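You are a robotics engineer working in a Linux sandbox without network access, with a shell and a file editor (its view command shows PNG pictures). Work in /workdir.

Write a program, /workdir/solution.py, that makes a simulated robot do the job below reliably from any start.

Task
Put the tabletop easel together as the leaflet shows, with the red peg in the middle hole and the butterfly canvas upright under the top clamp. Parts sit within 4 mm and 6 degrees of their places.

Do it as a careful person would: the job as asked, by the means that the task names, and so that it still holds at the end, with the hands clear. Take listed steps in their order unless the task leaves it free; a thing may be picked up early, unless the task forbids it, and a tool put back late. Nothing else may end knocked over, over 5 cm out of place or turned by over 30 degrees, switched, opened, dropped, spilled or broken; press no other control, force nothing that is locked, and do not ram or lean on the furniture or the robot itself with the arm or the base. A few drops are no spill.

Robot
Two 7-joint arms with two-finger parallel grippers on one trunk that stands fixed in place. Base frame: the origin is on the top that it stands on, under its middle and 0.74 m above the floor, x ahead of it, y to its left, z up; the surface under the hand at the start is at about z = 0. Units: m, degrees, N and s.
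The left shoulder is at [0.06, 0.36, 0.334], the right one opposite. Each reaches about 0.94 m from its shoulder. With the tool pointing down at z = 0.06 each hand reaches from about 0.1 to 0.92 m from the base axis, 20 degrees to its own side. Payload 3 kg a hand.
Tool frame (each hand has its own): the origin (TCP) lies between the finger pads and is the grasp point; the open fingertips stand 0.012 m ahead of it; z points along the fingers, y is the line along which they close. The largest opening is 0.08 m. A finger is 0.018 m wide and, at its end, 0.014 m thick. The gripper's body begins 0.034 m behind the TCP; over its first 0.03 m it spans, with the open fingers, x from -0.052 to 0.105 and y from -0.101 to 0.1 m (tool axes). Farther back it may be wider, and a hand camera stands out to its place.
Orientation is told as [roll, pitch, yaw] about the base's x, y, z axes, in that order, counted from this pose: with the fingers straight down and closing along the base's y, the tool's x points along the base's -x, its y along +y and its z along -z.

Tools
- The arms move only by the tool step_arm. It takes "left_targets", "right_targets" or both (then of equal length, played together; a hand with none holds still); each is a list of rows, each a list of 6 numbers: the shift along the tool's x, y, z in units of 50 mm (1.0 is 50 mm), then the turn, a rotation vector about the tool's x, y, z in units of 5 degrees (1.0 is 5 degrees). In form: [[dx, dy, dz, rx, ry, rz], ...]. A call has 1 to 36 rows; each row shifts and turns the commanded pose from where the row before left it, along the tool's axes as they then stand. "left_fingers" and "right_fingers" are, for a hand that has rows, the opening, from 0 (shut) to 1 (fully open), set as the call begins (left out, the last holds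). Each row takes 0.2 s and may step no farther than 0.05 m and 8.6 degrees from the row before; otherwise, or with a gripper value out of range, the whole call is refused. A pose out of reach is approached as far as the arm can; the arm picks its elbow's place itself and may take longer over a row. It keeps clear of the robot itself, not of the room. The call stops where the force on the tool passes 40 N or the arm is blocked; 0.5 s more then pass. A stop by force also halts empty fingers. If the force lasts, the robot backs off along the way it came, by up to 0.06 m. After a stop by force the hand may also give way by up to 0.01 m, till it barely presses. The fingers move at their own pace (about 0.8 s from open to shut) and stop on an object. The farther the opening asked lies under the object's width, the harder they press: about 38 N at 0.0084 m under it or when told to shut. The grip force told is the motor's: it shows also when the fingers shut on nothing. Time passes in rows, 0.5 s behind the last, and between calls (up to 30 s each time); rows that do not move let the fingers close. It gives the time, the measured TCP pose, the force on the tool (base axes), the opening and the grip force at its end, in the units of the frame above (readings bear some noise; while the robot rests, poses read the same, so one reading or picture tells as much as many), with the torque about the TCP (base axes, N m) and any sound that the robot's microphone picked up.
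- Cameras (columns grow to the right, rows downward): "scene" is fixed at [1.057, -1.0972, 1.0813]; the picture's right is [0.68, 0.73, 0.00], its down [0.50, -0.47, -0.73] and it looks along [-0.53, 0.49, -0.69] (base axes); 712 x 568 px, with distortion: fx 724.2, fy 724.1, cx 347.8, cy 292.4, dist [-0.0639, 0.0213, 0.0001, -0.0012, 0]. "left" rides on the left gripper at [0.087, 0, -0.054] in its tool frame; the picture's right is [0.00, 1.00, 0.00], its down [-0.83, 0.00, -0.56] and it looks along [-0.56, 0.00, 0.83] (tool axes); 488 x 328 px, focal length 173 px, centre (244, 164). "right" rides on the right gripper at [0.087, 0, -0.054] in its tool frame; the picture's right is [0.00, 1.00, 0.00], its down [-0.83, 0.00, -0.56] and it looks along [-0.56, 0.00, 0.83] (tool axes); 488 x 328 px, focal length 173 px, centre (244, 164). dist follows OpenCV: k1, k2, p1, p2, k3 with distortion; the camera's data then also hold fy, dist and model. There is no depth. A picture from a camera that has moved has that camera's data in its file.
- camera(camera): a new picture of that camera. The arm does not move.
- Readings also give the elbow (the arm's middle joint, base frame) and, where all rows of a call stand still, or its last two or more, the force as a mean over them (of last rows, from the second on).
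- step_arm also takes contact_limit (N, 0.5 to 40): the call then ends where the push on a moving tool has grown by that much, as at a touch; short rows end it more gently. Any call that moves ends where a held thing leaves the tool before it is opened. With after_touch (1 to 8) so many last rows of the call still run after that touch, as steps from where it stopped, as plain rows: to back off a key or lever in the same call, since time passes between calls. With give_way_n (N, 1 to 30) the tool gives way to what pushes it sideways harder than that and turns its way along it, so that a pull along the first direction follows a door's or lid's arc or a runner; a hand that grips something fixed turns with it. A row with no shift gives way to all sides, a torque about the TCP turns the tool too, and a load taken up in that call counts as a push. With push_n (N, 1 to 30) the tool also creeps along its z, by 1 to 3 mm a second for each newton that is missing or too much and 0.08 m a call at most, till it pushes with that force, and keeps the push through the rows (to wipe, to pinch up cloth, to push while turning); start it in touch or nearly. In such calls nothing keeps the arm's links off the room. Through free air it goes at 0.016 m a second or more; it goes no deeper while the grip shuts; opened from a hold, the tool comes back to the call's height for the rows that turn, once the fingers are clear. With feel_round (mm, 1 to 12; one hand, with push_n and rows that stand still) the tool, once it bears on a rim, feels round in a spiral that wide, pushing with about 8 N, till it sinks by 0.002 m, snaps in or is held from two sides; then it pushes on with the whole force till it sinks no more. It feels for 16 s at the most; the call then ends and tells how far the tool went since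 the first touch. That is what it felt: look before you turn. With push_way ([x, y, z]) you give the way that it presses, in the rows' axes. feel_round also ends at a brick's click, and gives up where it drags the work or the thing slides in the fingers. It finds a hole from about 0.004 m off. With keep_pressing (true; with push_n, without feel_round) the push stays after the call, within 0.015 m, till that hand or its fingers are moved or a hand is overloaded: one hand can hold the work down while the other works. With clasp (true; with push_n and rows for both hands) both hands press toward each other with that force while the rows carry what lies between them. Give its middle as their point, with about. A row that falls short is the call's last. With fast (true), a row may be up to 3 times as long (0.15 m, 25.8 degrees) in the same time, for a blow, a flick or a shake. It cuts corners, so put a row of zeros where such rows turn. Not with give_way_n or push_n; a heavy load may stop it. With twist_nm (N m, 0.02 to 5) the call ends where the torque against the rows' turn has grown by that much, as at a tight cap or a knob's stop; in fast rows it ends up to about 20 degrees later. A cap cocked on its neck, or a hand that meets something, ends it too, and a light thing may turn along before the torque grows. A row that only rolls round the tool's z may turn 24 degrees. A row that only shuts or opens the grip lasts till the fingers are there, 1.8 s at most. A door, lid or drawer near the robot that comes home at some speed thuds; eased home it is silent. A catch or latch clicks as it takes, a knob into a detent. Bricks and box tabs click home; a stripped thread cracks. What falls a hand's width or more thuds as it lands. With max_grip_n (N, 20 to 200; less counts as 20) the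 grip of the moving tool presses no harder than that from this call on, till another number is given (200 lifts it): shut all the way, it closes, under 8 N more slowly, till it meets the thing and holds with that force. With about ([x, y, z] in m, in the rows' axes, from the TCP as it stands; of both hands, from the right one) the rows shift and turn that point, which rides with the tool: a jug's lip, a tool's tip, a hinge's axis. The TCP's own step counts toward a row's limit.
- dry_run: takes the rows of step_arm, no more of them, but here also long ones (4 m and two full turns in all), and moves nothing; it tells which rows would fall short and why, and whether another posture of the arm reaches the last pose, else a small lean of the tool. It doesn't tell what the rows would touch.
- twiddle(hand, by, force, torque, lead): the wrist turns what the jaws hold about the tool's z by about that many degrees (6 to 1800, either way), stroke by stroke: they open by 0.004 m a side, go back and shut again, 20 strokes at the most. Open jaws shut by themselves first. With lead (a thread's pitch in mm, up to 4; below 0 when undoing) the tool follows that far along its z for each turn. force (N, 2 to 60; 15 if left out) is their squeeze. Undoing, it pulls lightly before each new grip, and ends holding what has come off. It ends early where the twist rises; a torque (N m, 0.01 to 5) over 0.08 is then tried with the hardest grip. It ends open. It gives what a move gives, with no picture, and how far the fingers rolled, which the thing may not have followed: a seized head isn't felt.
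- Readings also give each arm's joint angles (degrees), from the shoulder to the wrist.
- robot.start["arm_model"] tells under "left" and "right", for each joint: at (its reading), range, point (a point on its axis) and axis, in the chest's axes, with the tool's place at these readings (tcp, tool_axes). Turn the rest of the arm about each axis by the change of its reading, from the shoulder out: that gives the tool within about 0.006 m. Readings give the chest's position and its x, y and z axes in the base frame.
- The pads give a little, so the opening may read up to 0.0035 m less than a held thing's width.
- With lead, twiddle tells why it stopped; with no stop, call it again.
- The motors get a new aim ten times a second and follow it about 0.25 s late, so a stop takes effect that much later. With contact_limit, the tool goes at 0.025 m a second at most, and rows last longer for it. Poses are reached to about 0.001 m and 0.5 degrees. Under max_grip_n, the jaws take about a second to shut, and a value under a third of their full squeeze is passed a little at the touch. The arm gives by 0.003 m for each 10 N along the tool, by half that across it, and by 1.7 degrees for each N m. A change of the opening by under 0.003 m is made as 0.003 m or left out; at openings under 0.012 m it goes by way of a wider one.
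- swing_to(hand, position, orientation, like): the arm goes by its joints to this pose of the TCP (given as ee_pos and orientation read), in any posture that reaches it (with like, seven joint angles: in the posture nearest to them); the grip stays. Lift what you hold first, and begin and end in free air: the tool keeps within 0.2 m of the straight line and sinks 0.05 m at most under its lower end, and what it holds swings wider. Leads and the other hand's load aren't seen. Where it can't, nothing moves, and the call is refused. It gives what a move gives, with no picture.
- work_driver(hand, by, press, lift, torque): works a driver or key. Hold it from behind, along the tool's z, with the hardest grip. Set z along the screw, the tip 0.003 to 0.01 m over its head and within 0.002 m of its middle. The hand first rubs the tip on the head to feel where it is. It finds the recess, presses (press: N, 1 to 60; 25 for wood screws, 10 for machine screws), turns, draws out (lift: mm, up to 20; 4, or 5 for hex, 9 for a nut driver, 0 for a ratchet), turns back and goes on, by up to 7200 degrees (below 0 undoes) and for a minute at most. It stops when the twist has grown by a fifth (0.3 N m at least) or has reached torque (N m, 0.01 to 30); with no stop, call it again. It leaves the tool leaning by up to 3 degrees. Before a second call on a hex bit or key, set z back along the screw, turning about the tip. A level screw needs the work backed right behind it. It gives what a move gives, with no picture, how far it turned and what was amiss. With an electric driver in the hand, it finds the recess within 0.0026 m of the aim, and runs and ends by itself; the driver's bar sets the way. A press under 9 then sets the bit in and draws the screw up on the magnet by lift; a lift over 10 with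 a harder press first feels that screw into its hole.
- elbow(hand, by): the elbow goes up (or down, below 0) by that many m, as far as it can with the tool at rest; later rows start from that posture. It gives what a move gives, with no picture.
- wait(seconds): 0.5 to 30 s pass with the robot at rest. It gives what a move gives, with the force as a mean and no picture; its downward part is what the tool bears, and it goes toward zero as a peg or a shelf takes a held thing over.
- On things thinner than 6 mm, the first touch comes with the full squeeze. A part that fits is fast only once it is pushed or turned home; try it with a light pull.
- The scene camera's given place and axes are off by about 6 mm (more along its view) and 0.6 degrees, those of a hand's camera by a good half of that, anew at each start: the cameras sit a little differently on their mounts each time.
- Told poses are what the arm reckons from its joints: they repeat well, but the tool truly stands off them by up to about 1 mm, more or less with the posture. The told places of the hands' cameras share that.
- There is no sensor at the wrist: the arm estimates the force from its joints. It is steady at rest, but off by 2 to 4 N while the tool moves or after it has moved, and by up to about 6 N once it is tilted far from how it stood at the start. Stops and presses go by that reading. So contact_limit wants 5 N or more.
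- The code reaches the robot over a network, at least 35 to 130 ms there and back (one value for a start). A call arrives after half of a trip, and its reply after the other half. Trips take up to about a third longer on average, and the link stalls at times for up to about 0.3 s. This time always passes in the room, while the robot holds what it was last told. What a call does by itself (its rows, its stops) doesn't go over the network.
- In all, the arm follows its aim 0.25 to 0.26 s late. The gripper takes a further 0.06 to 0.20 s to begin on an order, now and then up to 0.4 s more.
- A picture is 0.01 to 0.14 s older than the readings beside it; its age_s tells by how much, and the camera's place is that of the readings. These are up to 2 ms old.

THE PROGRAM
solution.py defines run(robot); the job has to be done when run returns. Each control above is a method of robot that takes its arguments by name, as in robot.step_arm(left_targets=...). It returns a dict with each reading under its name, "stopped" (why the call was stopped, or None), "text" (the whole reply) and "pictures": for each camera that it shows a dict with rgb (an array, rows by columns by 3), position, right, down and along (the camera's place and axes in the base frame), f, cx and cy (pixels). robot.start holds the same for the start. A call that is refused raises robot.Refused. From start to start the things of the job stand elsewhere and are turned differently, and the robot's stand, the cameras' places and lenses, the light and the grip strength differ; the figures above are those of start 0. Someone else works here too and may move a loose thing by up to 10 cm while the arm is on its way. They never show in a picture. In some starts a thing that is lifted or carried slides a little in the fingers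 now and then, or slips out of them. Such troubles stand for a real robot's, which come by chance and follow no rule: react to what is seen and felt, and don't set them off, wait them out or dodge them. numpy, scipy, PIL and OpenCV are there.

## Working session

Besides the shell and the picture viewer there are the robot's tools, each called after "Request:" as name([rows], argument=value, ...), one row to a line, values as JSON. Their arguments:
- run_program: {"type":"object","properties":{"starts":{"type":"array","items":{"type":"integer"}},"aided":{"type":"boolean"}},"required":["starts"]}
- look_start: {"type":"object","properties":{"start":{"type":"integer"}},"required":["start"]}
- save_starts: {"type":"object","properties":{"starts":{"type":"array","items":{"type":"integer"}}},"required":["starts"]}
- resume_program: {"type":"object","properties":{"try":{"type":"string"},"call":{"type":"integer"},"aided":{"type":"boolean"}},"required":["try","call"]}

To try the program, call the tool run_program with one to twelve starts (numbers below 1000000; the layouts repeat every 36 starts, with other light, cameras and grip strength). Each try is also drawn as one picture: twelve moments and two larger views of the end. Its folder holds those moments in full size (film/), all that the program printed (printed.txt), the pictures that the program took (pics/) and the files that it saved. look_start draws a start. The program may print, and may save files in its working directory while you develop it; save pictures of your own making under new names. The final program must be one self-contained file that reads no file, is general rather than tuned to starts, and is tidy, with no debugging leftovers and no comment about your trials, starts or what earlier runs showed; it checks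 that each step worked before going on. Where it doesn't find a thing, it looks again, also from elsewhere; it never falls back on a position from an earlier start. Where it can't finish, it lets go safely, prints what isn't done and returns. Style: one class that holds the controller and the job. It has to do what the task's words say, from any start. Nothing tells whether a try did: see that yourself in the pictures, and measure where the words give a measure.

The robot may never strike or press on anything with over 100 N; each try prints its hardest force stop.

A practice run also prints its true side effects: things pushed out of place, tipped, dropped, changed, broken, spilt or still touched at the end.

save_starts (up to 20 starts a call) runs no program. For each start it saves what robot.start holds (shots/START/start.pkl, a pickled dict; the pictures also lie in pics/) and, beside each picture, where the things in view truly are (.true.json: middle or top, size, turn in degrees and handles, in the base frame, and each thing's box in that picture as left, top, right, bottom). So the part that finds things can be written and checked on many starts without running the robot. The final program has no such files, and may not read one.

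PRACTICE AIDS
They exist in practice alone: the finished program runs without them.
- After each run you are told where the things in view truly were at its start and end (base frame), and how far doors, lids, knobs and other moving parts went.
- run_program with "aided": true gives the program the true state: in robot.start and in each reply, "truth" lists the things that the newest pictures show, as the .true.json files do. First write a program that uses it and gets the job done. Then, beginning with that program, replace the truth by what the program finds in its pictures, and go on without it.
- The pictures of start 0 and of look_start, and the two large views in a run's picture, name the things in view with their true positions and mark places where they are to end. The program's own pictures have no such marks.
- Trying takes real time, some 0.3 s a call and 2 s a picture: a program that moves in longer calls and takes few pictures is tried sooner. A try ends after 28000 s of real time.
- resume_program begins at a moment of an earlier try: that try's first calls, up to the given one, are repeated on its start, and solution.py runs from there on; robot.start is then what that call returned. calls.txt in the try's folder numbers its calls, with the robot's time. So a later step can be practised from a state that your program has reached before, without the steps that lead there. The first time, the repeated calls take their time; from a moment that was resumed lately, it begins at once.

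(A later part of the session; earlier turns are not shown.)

View /workdir/v/m.png

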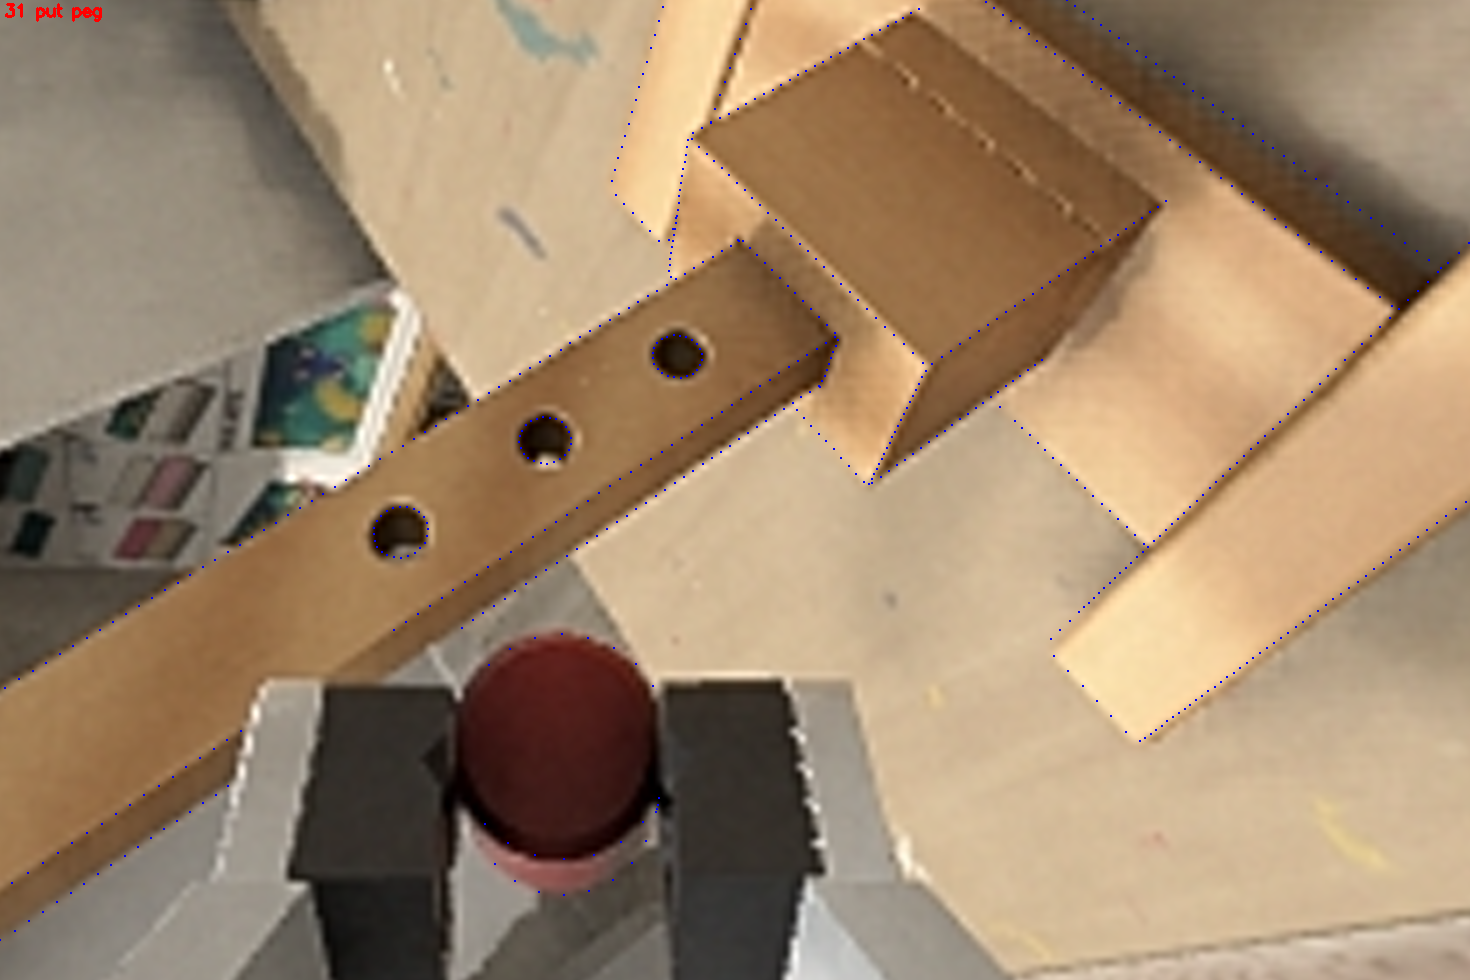

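```bash
cd /workdir && wc -l dev/*.py && cat dev/core.py
```

```text
    54 dev/arm.py
    35 dev/base.py
   652 dev/core.py
    21 dev/e1.py
    37 dev/e2.py
    52 dev/e3.py
    18 dev/e4.py
    15 dev/e5.py
   857 dev/easel.py
   746 dev/easel_v1.py
    11 dev/fit1.py
    12 dev/fit2.py
   137 dev/geo.py
   205 dev/job.py
    38 dev/kin.py
    80 dev/log.py
    10 dev/mont.py
    28 dev/off.py
    37 dev/plan.py
    36 dev/plan1.py
    31 dev/plan2.py
    24 dev/rect.py
    25 dev/show.py
    20 dev/t.py
    30 dev/t1.py
    11 dev/t2.py
    37 dev/t3.py
     9 dev/t4.py
     9 dev/t5.py
    17 dev/t6.py
    16 dev/t7.py
     9 dev/t8.py
    20 dev/top.py
   216 dev/vis.py
  3555 total
"""Puts the tabletop easel together with the right arm, guided by its hand camera.

Lengths are in mm and angles in degrees. A pose is a 4x4 matrix, and a box is the 4x4 matrix
that maps the cube [-1, 1]^3 onto it. In a part's frame x is its width, -y its front and z up.
"""
import itertools

import cv2
import numpy as np
from numpy.linalg import inv, norm
from scipy.spatial.transform import Rotation


def move(x=0.0, y=0.0, z=0.0):
    pose = np.eye(4)
    pose[:3, 3] = x, y, z
    return pose


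def turn(axes, degrees):
    pose = np.eye(4)
    pose[:3, :3] = Rotation.from_euler(axes, degrees, degrees=True).as_matrix()
    return pose


def twist(six):
    """The pose for a shift and a rotation vector."""
    pose = move(*six[:3])
    pose[:3, :3] = Rotation.from_rotvec(six[3:], degrees=True).as_matrix()
    return pose


def untwist(pose):
    return np.r_[pose[:3, 3], Rotation.from_matrix(pose[:3, :3]).as_rotvec(degrees=True)]


def apply(pose, points):
    return np.asarray(points) @ pose[:3, :3].T + pose[:3, 3]


def blocks(*spans):
    """Boxes from spans (x0, x1, y0, y1, z0, z1)."""
    return np.array([move(*np.add(s[::2], s[1::2]) / 2) @ np.diag([*np.abs(np.subtract(s[1::2], s[::2])) / 2, 1])
                     for s in spans]).reshape(-1, 4, 4)


def collar(half, front, back, low, high):
    """Four boxes round the hole that takes the mast."""
    x, y = 12.4, 8.4
    return blocks((-half, -x, front, back, low, high), (x, half, front, back, low, high),
                  (-x, x, front, -y, low, high), (-x, x, y, back, low, high))


X, Y, Z = np.eye(3)
DOWN = turn('y', 180)
LENS = np.array([87, 0, -54])
STEPS = ('foot', 'mast', 'peg', 'ledge', 'canvas', 'clamp')
SOCKET, SOCKET_DEPTH = move(0, 28.5, 66.2) @ turn('x', -12), 40
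MAST, HOLES = 290, (62, 88, 114)
SHAPES = {
    'foot': np.r_[blocks((-87, -63, -95, 95, 0, 18.3), (63, 87, -95, 95, 0, 18.3), (-63, 63, -85.6, -61.3, 0, 16.5),
                         (-63, 63, -11.6, 56.4, 0, 16.5)), SOCKET @ collar(28, -20, 20, -56, 0)],
    'mast': blocks((-12, 12, -8, 8, 0, MAST - 3.5), (-9.5, 9.5, -5.5, 5.5, MAST - 3.5, MAST)),
    'peg': blocks((-6, 6, -18, 0, -6, 6), (-2.5, 2.5, 0, 20, -2.5, 2.5)),
    'ledge': np.r_[collar(24, -36, 19, 0, 18), blocks((-75, -24, -36, -3.8, 0, 18), (24, 75, -36, -3.8, 0, 18),
                                                      (-75, 75, -36, -29.6, 18, 25))],
    'canvas': blocks((-65, 65, -8.5, 8.5, 0, 130)),
    'clamp': np.r_[collar(26, -36, 19, 0, 18), blocks((-26, 26, -36, -29.6, -7, 0))],
    'board': blocks((-170, 170, -105, 105, 0, 6)),
    'leaflet': move(0, -96, 0) @ turn('x', -19.5) @ blocks((-210, 210, 0, 3, 0, 281)),
}
MIDDLES = {'foot': (0, 0, 10), 'mast': (0, 0, 145), 'peg': (0, -5, 0), 'ledge': (0, -15, 9), 'canvas': (0, 0, 65),
           'clamp': (0, -8.5, 9), 'board': (0, 0, 3), 'leaflet': (0, -96, 0)}
# The rests, rails and cradle on the parts board.
FIXTURES = blocks((-118, -108, -2, 32, 6, 13), (108, 118, -2, 32, 6, 13), (15, 105, 62, 98, 6, 20),
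                  (32, 39, -78, -37, 6, 14), (64, 71, -78, -37, 6, 14), (104, 136, -72, -59, 6, 9))
# The table, the trunk, the arms' bases, the parked left hand and the furniture beyond the table.
ROOM = blocks((-500, 1200, -1500, 700, -50, 0), (-22, 22, -22, 22, 0, 1200), (-130, 75, -48, 48, 0, 110),
              (-90, 140, -450, -270, 0, 200), (-90, 140, 270, 450, 0, 450), (400, 680, 50, 450, 520, 900),
              (440, 1000, 100, 700, 0, 200))
HAND = blocks((-20, 20, -102, 102, -50, -36), (-32, 32, -102, 102, -104, -50), (-52, -28, -16, 16, -85, -47))
WRIST = np.r_[blocks((-44, 44, -44, 44, -210, -104), (-35, 35, -95, -44, -160, -110), (28, 85, -10, 10, -100, -70)),
              move(93, 0, -68.5) @ turn('y', -34) @ blocks((-12, 12, -14, 14, -17, 17))]
# Each part's host, and its place on the host.
PLACES = {'mast': ('foot', SOCKET @ move(z=-SOCKET_DEPTH)), 'peg': ('mast', move(0, -8, HOLES[1])),
          'ledge': ('mast', move(z=HOLES[1] + 8.5)), 'canvas': ('ledge', move(0, -17.5, 18)),
          'clamp': ('mast', move(z=HOLES[1] + 8.5 + 18 + 130))}
# How each thing lies at first, and a mix of red, green and blue in which its top stands out.
RESTS = {'foot': move(), 'board': move(), 'leaflet': move(), 'mast': move(145, 0, 21) @ turn('zy', (-90, -90)),
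         'peg': move(z=14.5), 'ledge': move(z=6), 'clamp': move(z=12), 'canvas': move(z=6)}
TINTS = {'peg': (0.6, -0.9, 0.3), 'board': (-1, 0, 1), 'canvas': (0, 0, 1), 'leaflet': (-0.5, 0, 1)}
WOOD = (1, 0, -1)
TABLE_TOP = (100, 560, -900, 80)
# Camera places for the survey, each with the hand's heading and pitch.
OUTLOOKS = (((420, -550, 330), -95, 15), ((350, -580, 380), -10, 20), ((400, -620, 320), 70, 15),
            ((420, -270, 320), 95, 15), ((370, -260, 380), 10, 20), ((420, -120, 330), -55, 15))
SEEDS = np.array([[a, -10, 0, 120, b, 60, c] for a in (-40, 30) for b in (-70, 0, 70) for c in (-150, -45, 60)], float)
# How far a fit may stray from its guess: three shifts and three turns.
FLAT, LEVEL, LOOSE = (10, 10, 1, 0.2, 0.2, 8), (10, 10, 2, 2, 2, 8), (10, 10, 4, 8, 8, 10)
GRIPPED, SLIPPED = (1, 1, 1, 0.5, 1, 0.5), (4, 1, 4, 1, 6, 1)
SWELL = 1
HOVER, LEAN, CORNER = 60, 15, np.array([12, 8])


class Easel:
    """The arm's controller, its sight and the job."""

    def __init__(self, robot):
        self.robot = robot
        self.edges = {name: self.outline(name) for name in SHAPES}
        self.poses, self.built = {}, []
        self.held = self.in_hand = self.held_width = None
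        self.load_arm(robot.start)
        self.read(robot.start)
        self.aim = self.tool
        picture = robot.start['pictures']['right']
        camera = move(*np.multiply(picture['position'], 1000))
        camera[:3, :3] = Rotation.from_matrix(np.c_[picture['right'], picture['down'], picture['along']]).as_matrix()
        self.mount = inv(self.tool) @ camera

    # ---- The arm's model

    def load_arm(self, start):
        model = start['arm_model']['right']
        chest = move(*np.multiply(start['chest position'], 1000))
        chest[:3, :3] = np.transpose(start['chest axes'])
        self.zero, self.limits = np.array(model['at']), np.array(model['range'])
        self.pivots = apply(chest, np.multiply(model['point'], 1000))
        self.axes = np.array(model['axis']) @ chest[:3, :3].T
        self.axes /= norm(self.axes, axis=1, keepdims=True)
        self.flange = chest @ move(*np.multiply(model['tcp'], 1000))
        self.flange[:3, :3] = Rotation.from_matrix(chest[:3, :3] @ np.transpose(model['tool_axes'])).as_matrix()

    def forward(self, postures):
        """Tool poses, joint places and joint axes for rows of joint angles."""
        count = len(postures)
        spins = Rotation.from_rotvec(((postures - self.zero)[..., None] * self.axes).reshape(-1, 3), degrees=True)
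        spins = spins.as_matrix().reshape(count, 7, 3, 3)
        link = np.tile(np.eye(4), (count, 1, 1))
        points, axes = np.empty((2, count, 7, 3))
        for i in range(7):
            points[:, i], axes[:, i] = link[:, :3, :3] @ self.pivots[i] + link[:, :3, 3], link[:, :3, :3] @ self.axes[i]
            link[:, :3, :3] = link[:, :3, :3] @ spins[:, i]
            link[:, :3, 3] = points[:, i] - link[:, :3, :3] @ self.pivots[i]
        return link @ self.flange, points, axes

    def strain(self, postures):
        """How awkward postures are, and the slope of that."""
        low = np.maximum(35 - (postures - self.limits[:, 0]), 0)
        high = np.maximum(35 - (self.limits[:, 1] - postures), 0)
        weights = np.array([0.3, 0, 1, 0, 0.4, 0, 0]) / 90 ** 2
        return (((low ** 2 + high ** 2) / 400 + weights * postures ** 2).sum(1),
                2 * ((high - low) / 400 + weights * postures))

    def inverse(self, pose, postures, steps=40):
        """Easy postures that reach the pose, each found from one of those given, and which of them do reach it."""
        for step in range(steps):
            tools, points, axes = self.forward(postures)
            twists = Rotation.from_matrix(pose[:3, :3] @ tools[:, :3, :3].transpose(0, 2, 1)).as_rotvec()
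            error = np.c_[(pose[:3, 3] - tools[:, :3, 3]) / 250, twists]
            jacobian = np.concatenate([np.cross(axes, tools[:, None, :3, 3] - points) / 250, axes], axis=2)
            solver = jacobian @ inv(jacobian.transpose(0, 2, 1) @ jacobian + 0.005 * np.eye(6))
            ease = -np.clip(3 * self.strain(postures)[1], -0.1, 0.1) * (step < steps - 6)
            change = ease + (solver @ (error - (ease[:, None] @ jacobian)[:, 0])[..., None])[..., 0]
            change *= np.minimum(1, 0.4 / (np.abs(change).max(1, keepdims=True) + 1e-9))
            postures = np.clip(postures + np.degrees(change), self.limits[:, 0] + 4, self.limits[:, 1] - 4)
        return postures, np.abs(error).max(1) < 0.003

    # ---- Clearance

    @staticmethod
    def gaps(boxes, others):
        """For each box a lower bound of its distance from the others, by separating axes."""
        a, b = boxes.reshape(-1, 4, 4), others
        faces = b[:, :3, :3] / norm(b[:, :3, :3], axis=1, keepdims=True)
        apart = (np.abs(np.einsum('ijk,jkl->ijl', a[:, None, :3, 3] - b[:, :3, 3], faces)) - norm(b[:, :3, :3], axis=1)
                 - np.abs(a[:, None, :3, :3].transpose(0, 1, 3, 2) @ faces).sum(2)).max(2)
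        i, j = np.nonzero(apart < 30)
        u, v = a[i, :3, :3].transpose(0, 2, 1), b[j, :3, :3].transpose(0, 2, 1)
        axes = np.concatenate([u, v, np.cross(u[:, :, None], v[:, None]).reshape(-1, 9, 3) + 1e-9], axis=1)
        axes /= norm(axes, axis=2, keepdims=True)
        spread = np.abs(axes @ np.concatenate([u, v], axis=1).transpose(0, 2, 1)).sum(2)
        apart[i, j] = (np.abs(axes @ (a[i, :3, 3] - b[j, :3, 3])[..., None])[..., 0] - spread).max(1)
        return apart.min(1).reshape(boxes.shape[:-2])

    @staticmethod
    def fingers(inner, outer):
        """The room that the fingers take between two openings."""
        return blocks(*[(-x, x, side * inner / 2, side * (outer / 2 + thick), low, high) for side in (-1, 1)
                        for x, thick, low, high in ((9, 14, -8, 12), (10, 20, -22, -8), (11, 26, -36, -22))])

    def obstacles(self, without=None):
        boxes = [ROOM] + [pose @ SHAPES[name] for name, pose in self.poses.items() if name not in (without, self.held)]
        if 'board' in self.poses:
            boxes.append(self.poses['board'] @ FIXTURES)
        return np.concatenate(boxes)

    def arm_gaps(self, postures, obstacles):
        """The clearance of forearm and wrist, taken as a row of balls."""
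        points = self.forward(postures)[1]
        centres = np.stack([points[:, 3] + share * (points[:, 4] - points[:, 3]) for share in np.linspace(0, 1, 6)]
                           + [points[:, 6]], axis=1)
        balls = np.tile(np.eye(4), (*centres.shape[:2], 1, 1))
        balls[..., :3, 3] = centres
        behind = points[:, 3, 0] + 130
        return np.minimum((self.gaps(balls, obstacles) - (70, 65, 65, 75, 85, 85, 55)).min(1), behind)

    def posture(self, poses, obstacles, seeds=SEEDS):
        """The cost of following the poses in turn, and the best posture to begin in."""
        first = postures = seeds
        cost = np.zeros(len(seeds))
        for index, pose in enumerate(poses):
            before = postures
            postures, reached = self.inverse(pose, before, 20 if index else 40)
            if index:
                reached &= np.abs(postures - before).max(1) < 70
            else:
                first = postures
            cost += np.where(reached, self.strain(postures)[0], np.inf) / len(poses)
            cost += np.where(self.arm_gaps(postures, obstacles) > 5, 0, np.inf)
            if np.isinf(cost).all():
                break
        cost += 0.1 * (((first - self.joints) / 90) ** 2).sum(1)
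        return cost.min(), first[cost.argmin()]

    # ---- Motion

    def read(self, reply):
        self.tool = move(*np.multiply(reply['right_ee_pos'], 1000)) @ turn('xyz', reply['right_orientation']) @ DOWN
        self.joints = np.array(reply['right_joint angles'])
        self.opening = reply['right_grip_width'] * 1000

    def command(self, control, aim, **arguments):
        """Runs a control that aims the tool at a pose, and returns why it was stopped, if it was."""
        reply = control(**arguments)
        self.read(reply)
        self.aim = self.tool if reply['stopped'] else aim @ twist(0.3 * untwist(inv(aim) @ self.tool))
        if self.held and self.opening < self.held_width - 5:
            name, self.held = self.held, None
            self.poses.pop(name)
            raise RuntimeError(f'the {name} slipped out of the fingers')
        return reply['stopped']

    def swing(self, hand, pose, posture):
        angles = Rotation.from_matrix((pose @ DOWN)[:3, :3]).as_euler('xyz', degrees=True)
        if self.command(self.robot.swing_to, pose if hand == 'right' else self.aim, hand=hand, orientation=angles.tolist(),
                        position=(pose[:3, 3] / 1000).tolist(), like=[float(angle) for angle in posture]):
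            raise RuntimeError(f'the {hand} arm was stopped on its way')

    def slide(self, goal, step=20.0, touch=None, about=(0, 0, 0)):
        """Moves a point of the tool straight to the goal, so many mm a row, and tells whether it was stopped."""
        start, way = self.aim @ move(*about), untwist(inv(self.aim @ move(*about)) @ goal @ move(*about))
        count = int(max(norm(goal[:3, 3] - self.aim[:3, 3]) / step, norm(way[3:]) / 6)) + 1
        poses = [start @ twist(way * k / count) @ inv(move(*about)) for k in range(count + 1)]
        rows = [(untwist(inv(a) @ b) / (50, 50, 50, 5, 5, 5)).tolist() for a, b in zip(poses, poses[1:])]
        guard = {'contact_limit': touch} if touch else {}
        for k in range(0, count, 36):
            stopped = self.command(self.robot.step_arm, poses[min(k + 36, count)], right_targets=rows[k:k + 36], **guard)
            if stopped:
                if "row's line" in stopped:
                    share = apply(inv(start) @ self.tool, about) @ way[:3] / (way[:3] @ way[:3] + 1e-6)
                    self.aim = start @ twist(way * share) @ inv(move(*about))
                return True
        return False

    def jaws(self, opening):
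        self.command(self.robot.step_arm, self.aim, right_targets=[[0] * 6], right_fingers=min(opening / 80, 1.0))
< truncated lines 304-448 >
...      state, mount = np.zeros(len(slack)), self.mount
        for reach in reaches:
            boxes = np.concatenate([pose @ SHAPES[name] for name, pose in {**self.poses, **poses}.items()
                                    if name != 'board' or name in poses])
            pairs = []
            for k, (members, frame, _) in enumerate(groups):
                for name, view in itertools.product(members, views):
                    edges = self.visible(view, name, poses[name], boxes)
                    if len(edges):
                        pairs.append((slice(6 * k, 6 * k + 6), frame, name, view, edges[:, 0],
                                      *self.match(view, poses[name], edges, reach)))
            for _ in range(3):
                matrix, vector = np.diag(slack ** -2.0), -state / slack ** 2
                support = {name: np.array([0.0, 10.0]) for name in poses}
                for own, frame, name, view, points, found, across, weight in pairs:
                    pixels, local, _ = self.project(view, apply(poses[name], points))
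                    error = ((found - pixels) * across).sum(1)
                    pull = np.c_[across, -(across * local[:, :2]).sum(1) / local[:, 2]] * view['f'] / local[:, 2:]
                    to_frame = inv(frame) @ view['tool'] @ self.mount
                    push, lever = pull @ to_frame[:3, :3].T, apply(to_frame, local) - state[own][:3]
                    jacobian = np.zeros((len(points), len(state)))
                    jacobian[:, own] = np.c_[push, np.radians(np.cross(lever, push))]
                    jacobian[:, -6:] = -np.c_[pull, np.radians(np.cross(local, pull))]
                    trust = weight / (1 + (4 * error / reach) ** 2)
                    # Blur makes a thing look a little fatter or thinner; that must not count as distance.
                    swell = trust @ jacobian / (trust.sum() + SWELL)
                    matrix += jacobian.T @ (trust[:, None] * (jacobian - swell))
                    vector += (jacobian - swell).T @ (trust * error)
                    support[name] += weight @ np.exp(-0.5 * (error / 0.6) ** 2), len(points)
                state += np.linalg.solve(matrix, vector)
                if calibrate:
                    self.mount = mount @ twist(state[-6:])
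                for k, (members, frame, _) in enumerate(groups):
                    for name, pose in members.items():
                        poses[name] = frame @ twist(state[6 * k:6 * k + 6]) @ inv(frame) @ pose
        return poses, {name: borne / count for name, (borne, count) in support.items()}

    @staticmethod
    def lying(name, pose):
        """The group for a thing that lies on the table."""
        slack = LOOSE if name in ('ledge', 'clamp') else LEVEL if name == 'canvas' else FLAT
        return {name: pose}, move(*apply(pose, MIDDLES[name])), slack

    def sweep(self, views, name, rest, area, count, cell=2.5):
        """The places and headings in the area where the outline of a thing's top fits the pictures best."""
        points, normals = apply(rest, self.edges[name][:, 0]), self.edges[name][:, 1:] @ rest[:3, :3].T
        rim = (normals[:, :, 2].min(1) < 0.01) & (normals[:, :, 2].max(1) > 0.01)
        rim &= points[:, 2] < 1 if name == 'leaflet' else ~self.hidden(rest @ SHAPES[name], points, 1e4 * Z)
        pick = np.flatnonzero(rim)[::rim.sum() // 90 + 1]
        points, outward = points[pick], normals[pick].sum(1)[:, :2]
        outward /= norm(outward, axis=1, keepdims=True)
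        levels, pad = np.round(points[:, 2] / 4) * 4, int(norm(points[:, :2], axis=1).max() / cell) + 2
        xs, ys = (np.arange(area[i] - pad * cell, area[i + 1] + pad * cell, cell) for i in (0, 2))
        slopes = {}
        for level in np.unique(levels):
            grid = np.stack(np.meshgrid(xs, ys, [level], indexing='ij'), -1).reshape(-1, 3)
            total = seen = 0
            for view in views:
                pixels, local, inside = self.project(view, grid)
                tint = self.colours(view, pixels.reshape(len(xs), -1, 2)) @ np.float32(TINTS.get(name, WOOD))
                slope = np.array(np.gradient(cv2.GaussianBlur(tint, (0, 0), 0.8)))
                weight = (inside & (pixels[:, 1] < 280)) * (300 / np.maximum(norm(local, axis=1), 100)) ** 4
                total = total + weight.reshape(tint.shape) * slope / (norm(slope, axis=0) + 6)
                seen = seen + weight.reshape(tint.shape)
            slopes[level] = [cv2.GaussianBlur(np.float32(part / (seen + 0.05)), (0, 0), 0.8) for part in total]
        rows, columns, found = len(xs) - 2 * pad, len(ys) - 2 * pad, []
        for yaw in np.arange(0, 360, np.clip(200 / pad, 2.5, 15)):
            spin, score = turn('z', yaw)[:2, :2].T, np.zeros((rows, columns), np.float32)
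            cells = np.round(points[:, :2] @ spin / cell).astype(int) + pad
            for (i, j), normal, level in zip(cells, np.float32(outward @ spin), levels):
                for share, slope in zip(normal, slopes[level]):
                    score -= share * slope[i:i + rows, j:j + columns]
            for _ in range(2):
                i, j = np.unravel_index(score.argmax(), score.shape)
                found.append((score[i, j], xs[i + pad], ys[j + pad], yaw))
                score[max(i - 6, 0):i + 7, max(j - 6, 0):j + 7] = -1e3
        best = []
        for _, x, y, yaw in sorted(found, reverse=True):
            if all(np.hypot(x - u, y - v) > 12 or abs((yaw - w + 180) % 360 - 180) > 25 for u, v, w in best):
                best.append((x, y, yaw))
                if len(best) == count:
                    break
        return [move(x, y) @ turn('z', yaw) @ rest for x, y, yaw in best]

    def marks(self, views, name, pose):
        """From 0 to 1, how well the colours fit: the mast's dark holes, the peg's red head, the canvas's painted front."""
        if name not in ('mast', 'peg', 'canvas'):
            return 1.0
        shares = []
        for view in views:
            eye = apply(inv(pose), (view['tool'] @ self.mount)[:3, 3])
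            if name == 'mast':
                points = np.array([(0, 8 * np.sign(eye[1]), z + beside) for beside in (0, 12) for z in HOLES])
            elif name == 'peg':
                points = np.array([(0, y, 0) for y in (-12, -9, -6)])
            else:
                points = np.array([(x, -8.5, z) for x in (-50, -25, 25, 50) for z in (25, 115)])
            pixels, _, inside = self.project(view, apply(pose, points))
            if inside.all() and (name != 'canvas' or eye[1] < -0.2 * norm(eye)):
                red, green, blue = self.colours(view, pixels[None])[0].T
                shares.append(np.mean(red[:3] < 0.7 * red[3:] if name == 'mast' else
                                      red + blue > 2.5 * green if name == 'peg' else green > red))
        return max(shares, default=0.0)

    def search(self, views, name, area):
        """Finds a thing on the table, and tells whether it did."""
        self.poses.pop(name, None)
        options, others = [(0, None)], np.concatenate([pose @ SHAPES[other] for other, pose in self.poses.items()])
        for guess in self.sweep(views, name, RESTS[name], area, 8):
            for start in [guess, guess @ turn('z', 180)][:1 + (name == 'canvas')]:
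                poses, support = self.fit(views, [self.lying(name, start)], (4, 3, 2, 1.5))
                if self.gaps(poses[name] @ SHAPES[name], others).min() > -5:
                    options.append((support[name] * (0.6 + 0.4 * self.marks(views, name, poses[name])), poses[name]))
        support, pose = max(options, key=lambda option: option[0])
        if support > 0.4:
            self.poses[name] = pose
        return support > 0.4

    @staticmethod
    def outlook(place, heading, pitch):
        return move(*place) @ turn('yz', (pitch, heading)) @ DOWN @ move(*-LENS)

    def survey(self):
        """Looks over the table from six sides, finds everything and measures how the camera sits."""
        views = []
        for outlook in OUTLOOKS:
            self.travel(self.outlook(*outlook))
            views.append(self.look())
        groups = [self.lying(name, self.sweep(views, name, RESTS[name], TABLE_TOP, 1)[0]) for name in ('board', 'foot')]
        self.poses = self.fit(views, groups, (8, 6, 4, 3, 2, 1.5), calibrate=True)[0]
        # Only the leaflet's lower edge is matched, which may be off lengthwise: so it is taken to be longer.
        self.poses['leaflet'] = self.sweep(views, 'leaflet', RESTS['leaflet'], (-150, 250, -950, -500), 1)[0] @ np.diag([1.7, 1, 1, 1])
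        for name in ('canvas', 'mast', 'ledge', 'clamp', 'peg'):
            self.search(views, name, TABLE_TOP)
        groups = [self.lying(name, pose) for name, pose in self.poses.items() if name != 'leaflet']
        self.poses.update(self.fit(views, groups, (2, 1.5), calibrate=True)[0])
        if apply(inv(self.poses['board']), self.poses['canvas'][:3, 3])[1] < 0:
            self.poses['board'] = self.poses['board'] @ turn('z', 180)

    # ---- Planning

    @staticmethod
    def grips(name):
        """Ways to hold a part: a cost, the tool's pose in the part's frame, and the width held."""
        def grip(point, into, ahead, tilt):
            pose = move(*point)
            pose[:3, :3] = np.c_[ahead, np.cross(into, ahead), into]
            return pose @ turn('y', tilt)

        if name == 'foot':
            return [(abs(tilt - 10) / 60, SOCKET @ grip((0, 0, -12), -Z, ahead, tilt), 56 if ahead[1] else 40)
                    for ahead in (X, -X, Y, -Y) for tilt in (-30, -12, 0, 12, 30, 45)]
        if name == 'mast':
            return [(abs(tilt - 52) / 10 + abs(z - 276) / 20, grip(z * Z + 2 * up, -up, -Z, tilt), 24 if up[1] else 16)
                    for up in (X, -X, Y, -Y) for z in (276, 280, 262) for tilt in (52, 45, 35)]
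        if name == 'peg':
            return [(abs(tilt + 20) / 5 + height - 8, grip((0, -18, height), -Z, -Y, tilt), 17)
                    for tilt in (-25, -20, -15) for height in (8, 9)]
        if name == 'ledge':
            return [(abs(tilt - 45) / 10 + abs(x - 62) / 10 + (z - 17) / 3, grip((side * x, -19.9, z), -Z, -side * X, tilt), 32.2)
                    for side in (-1, 1) for x in (56, 62, 68, 74) for tilt in (45, 38, 30) for z in (17, 20)]
        if name == 'canvas':
            return [(abs(tilt - 42) / 10, grip((side * 54, 0, 122), -Z, -side * X, tilt), 17)
                    for side in (-1, 1) for tilt in (50, 42, 34, 25)]
        return [(abs(tilt - 32) / 15 + (z - 17) / 3, grip((0, -8.5, z) - back * ahead, -Z, ahead, tilt), 52 if ahead[1] else 55)
                for ahead in (X, -X, Y, -Y) for tilt in (42, 32, 20, 8) for back in (4, 12) for z in (17, 20)]

    def goals(self, name):
        """The ways in which a part may go in, each with a cost: the part's pose in place and, for the mast, its lean."""
        if name == 'foot':
            return [(0, move(self.poses['board'][0, 3] + 40, -690) @ turn('z', -170), None)]
        host, place = PLACES[name]
        goal = self.poses[host] @ place
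        if name == 'mast':
            return [(cost, goal @ turn('z', spin), np.array([side, front])) for side in (-1, 1)
                    for cost, spin, front in ((0, 0, -1), (5, 180, 1))]
        if name == 'peg':
            return [(abs(roll) / 60, goal @ turn('y', roll), None) for roll in (-40, 40, -55, 55)]
        return [(0, goal, None)]

    @staticmethod
    def leaning(goal, lean, angle, inset, depth):
        """The mast leaning both ways, with its low corner so far inside the socket's corner and below the rim."""
        return (goal @ move(*lean * (CORNER - inset), SOCKET_DEPTH - depth)
                @ twist((0, 0, 0, -lean[1] * angle, lean[0] * angle, 0)) @ move(*-lean * CORNER))

    def approach(self, name, goal, lean, grip):
        """A part's poses on its way home: in sight of its host, at the entry, and in place."""
        if name == 'mast':
            entry = self.leaning(goal, lean, LEAN, 5, -8)
            return [move(*(goal @ grip)[:2, 2] * -60, 25) @ entry, entry, goal]
        if name == 'foot':
            offsets = (0, 0, 20), (0, 0, 10)
        elif name == 'peg':
            offsets = (0, -26, 0) - 65 * grip[:3, 2], (0, -32, 0)
        elif name == 'canvas':
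            offsets = (0, -45, 25), (0, -1, 12)
        else:
            rise = MAST - PLACES[name][1][2, 3]
            offsets = (0, -40, rise + 25), (0, 0, rise + 4)
        return [goal @ move(*offset) for offset in offsets] + [goal]

    def tightness(self, tools, boxes, obstacles):
        """A cost that grows as the hand comes near things; the fingertips may come nearer than the rest."""
        gaps = self.gaps(np.array(tools)[:, None] @ np.r_[boxes, HAND, WRIST], obstacles).min(0)
        tips, rest = gaps[:len(boxes)].min(), gaps[len(boxes):].min()
        return np.inf if tips < -1.5 or rest < 1 else 3 / (tips + 2) + 6 / rest

    def plan_placing(self, name, grip, width):
        """The cheapest way to put a part in place with this grip: the cost, which goal, and the posture to begin in."""
        obstacles = self.obstacles(name)
        best = (np.inf, None, None)
        for index, (cost, goal, lean) in enumerate(self.goals(name)):
            tools = [pose @ grip for pose in self.approach(name, goal, lean, grip)]
            tools.append(tools[-1] @ move(z=-HOVER))
            between = tools[1] @ twist(untwist(inv(tools[1]) @ tools[2]) / 2)
            cost += self.tightness(tools + [between], self.fingers(width, width + 14), obstacles)
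            if cost < best[0]:
                strain, posture = self.posture(tools, obstacles)
                best = min(best, (cost + strain, index, posture), key=lambda option: option[0])
        return best

    def plan_grasp(self, name):
        """The best grip for taking a part and putting it in place: the grip, its width, the opening and a posture."""
        obstacles, options = self.obstacles(name), []
        for (cost, grip, width), spare in itertools.product(self.grips(name), (22, 12)):
            tools = [move(z=rise) @ self.poses[name] @ grip for rise in (HOVER, 40, 20, 8, 0)]
            cost += self.tightness(tools, self.fingers(width, width + spare), obstacles) + 10 / spare
            options.append((cost, grip, width, width + spare, [tools[0], tools[-1]]))
        best = (np.inf,)
        for cost, grip, width, opening, tools in sorted(options, key=lambda option: option[0]):
            if cost + 1 >= best[0]:
                break
            strain, posture = self.posture(tools, obstacles)
            if cost + strain < best[0]:
                cost += strain + self.plan_placing(name, grip, width)[0]
                best = min(best, (cost, grip, width, opening, posture), key=lambda option: option[0])
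        if np.isinf(best[0]):
            raise RuntimeError(f'the {name} lies where it cannot be gripped')
        return best[1:]
```

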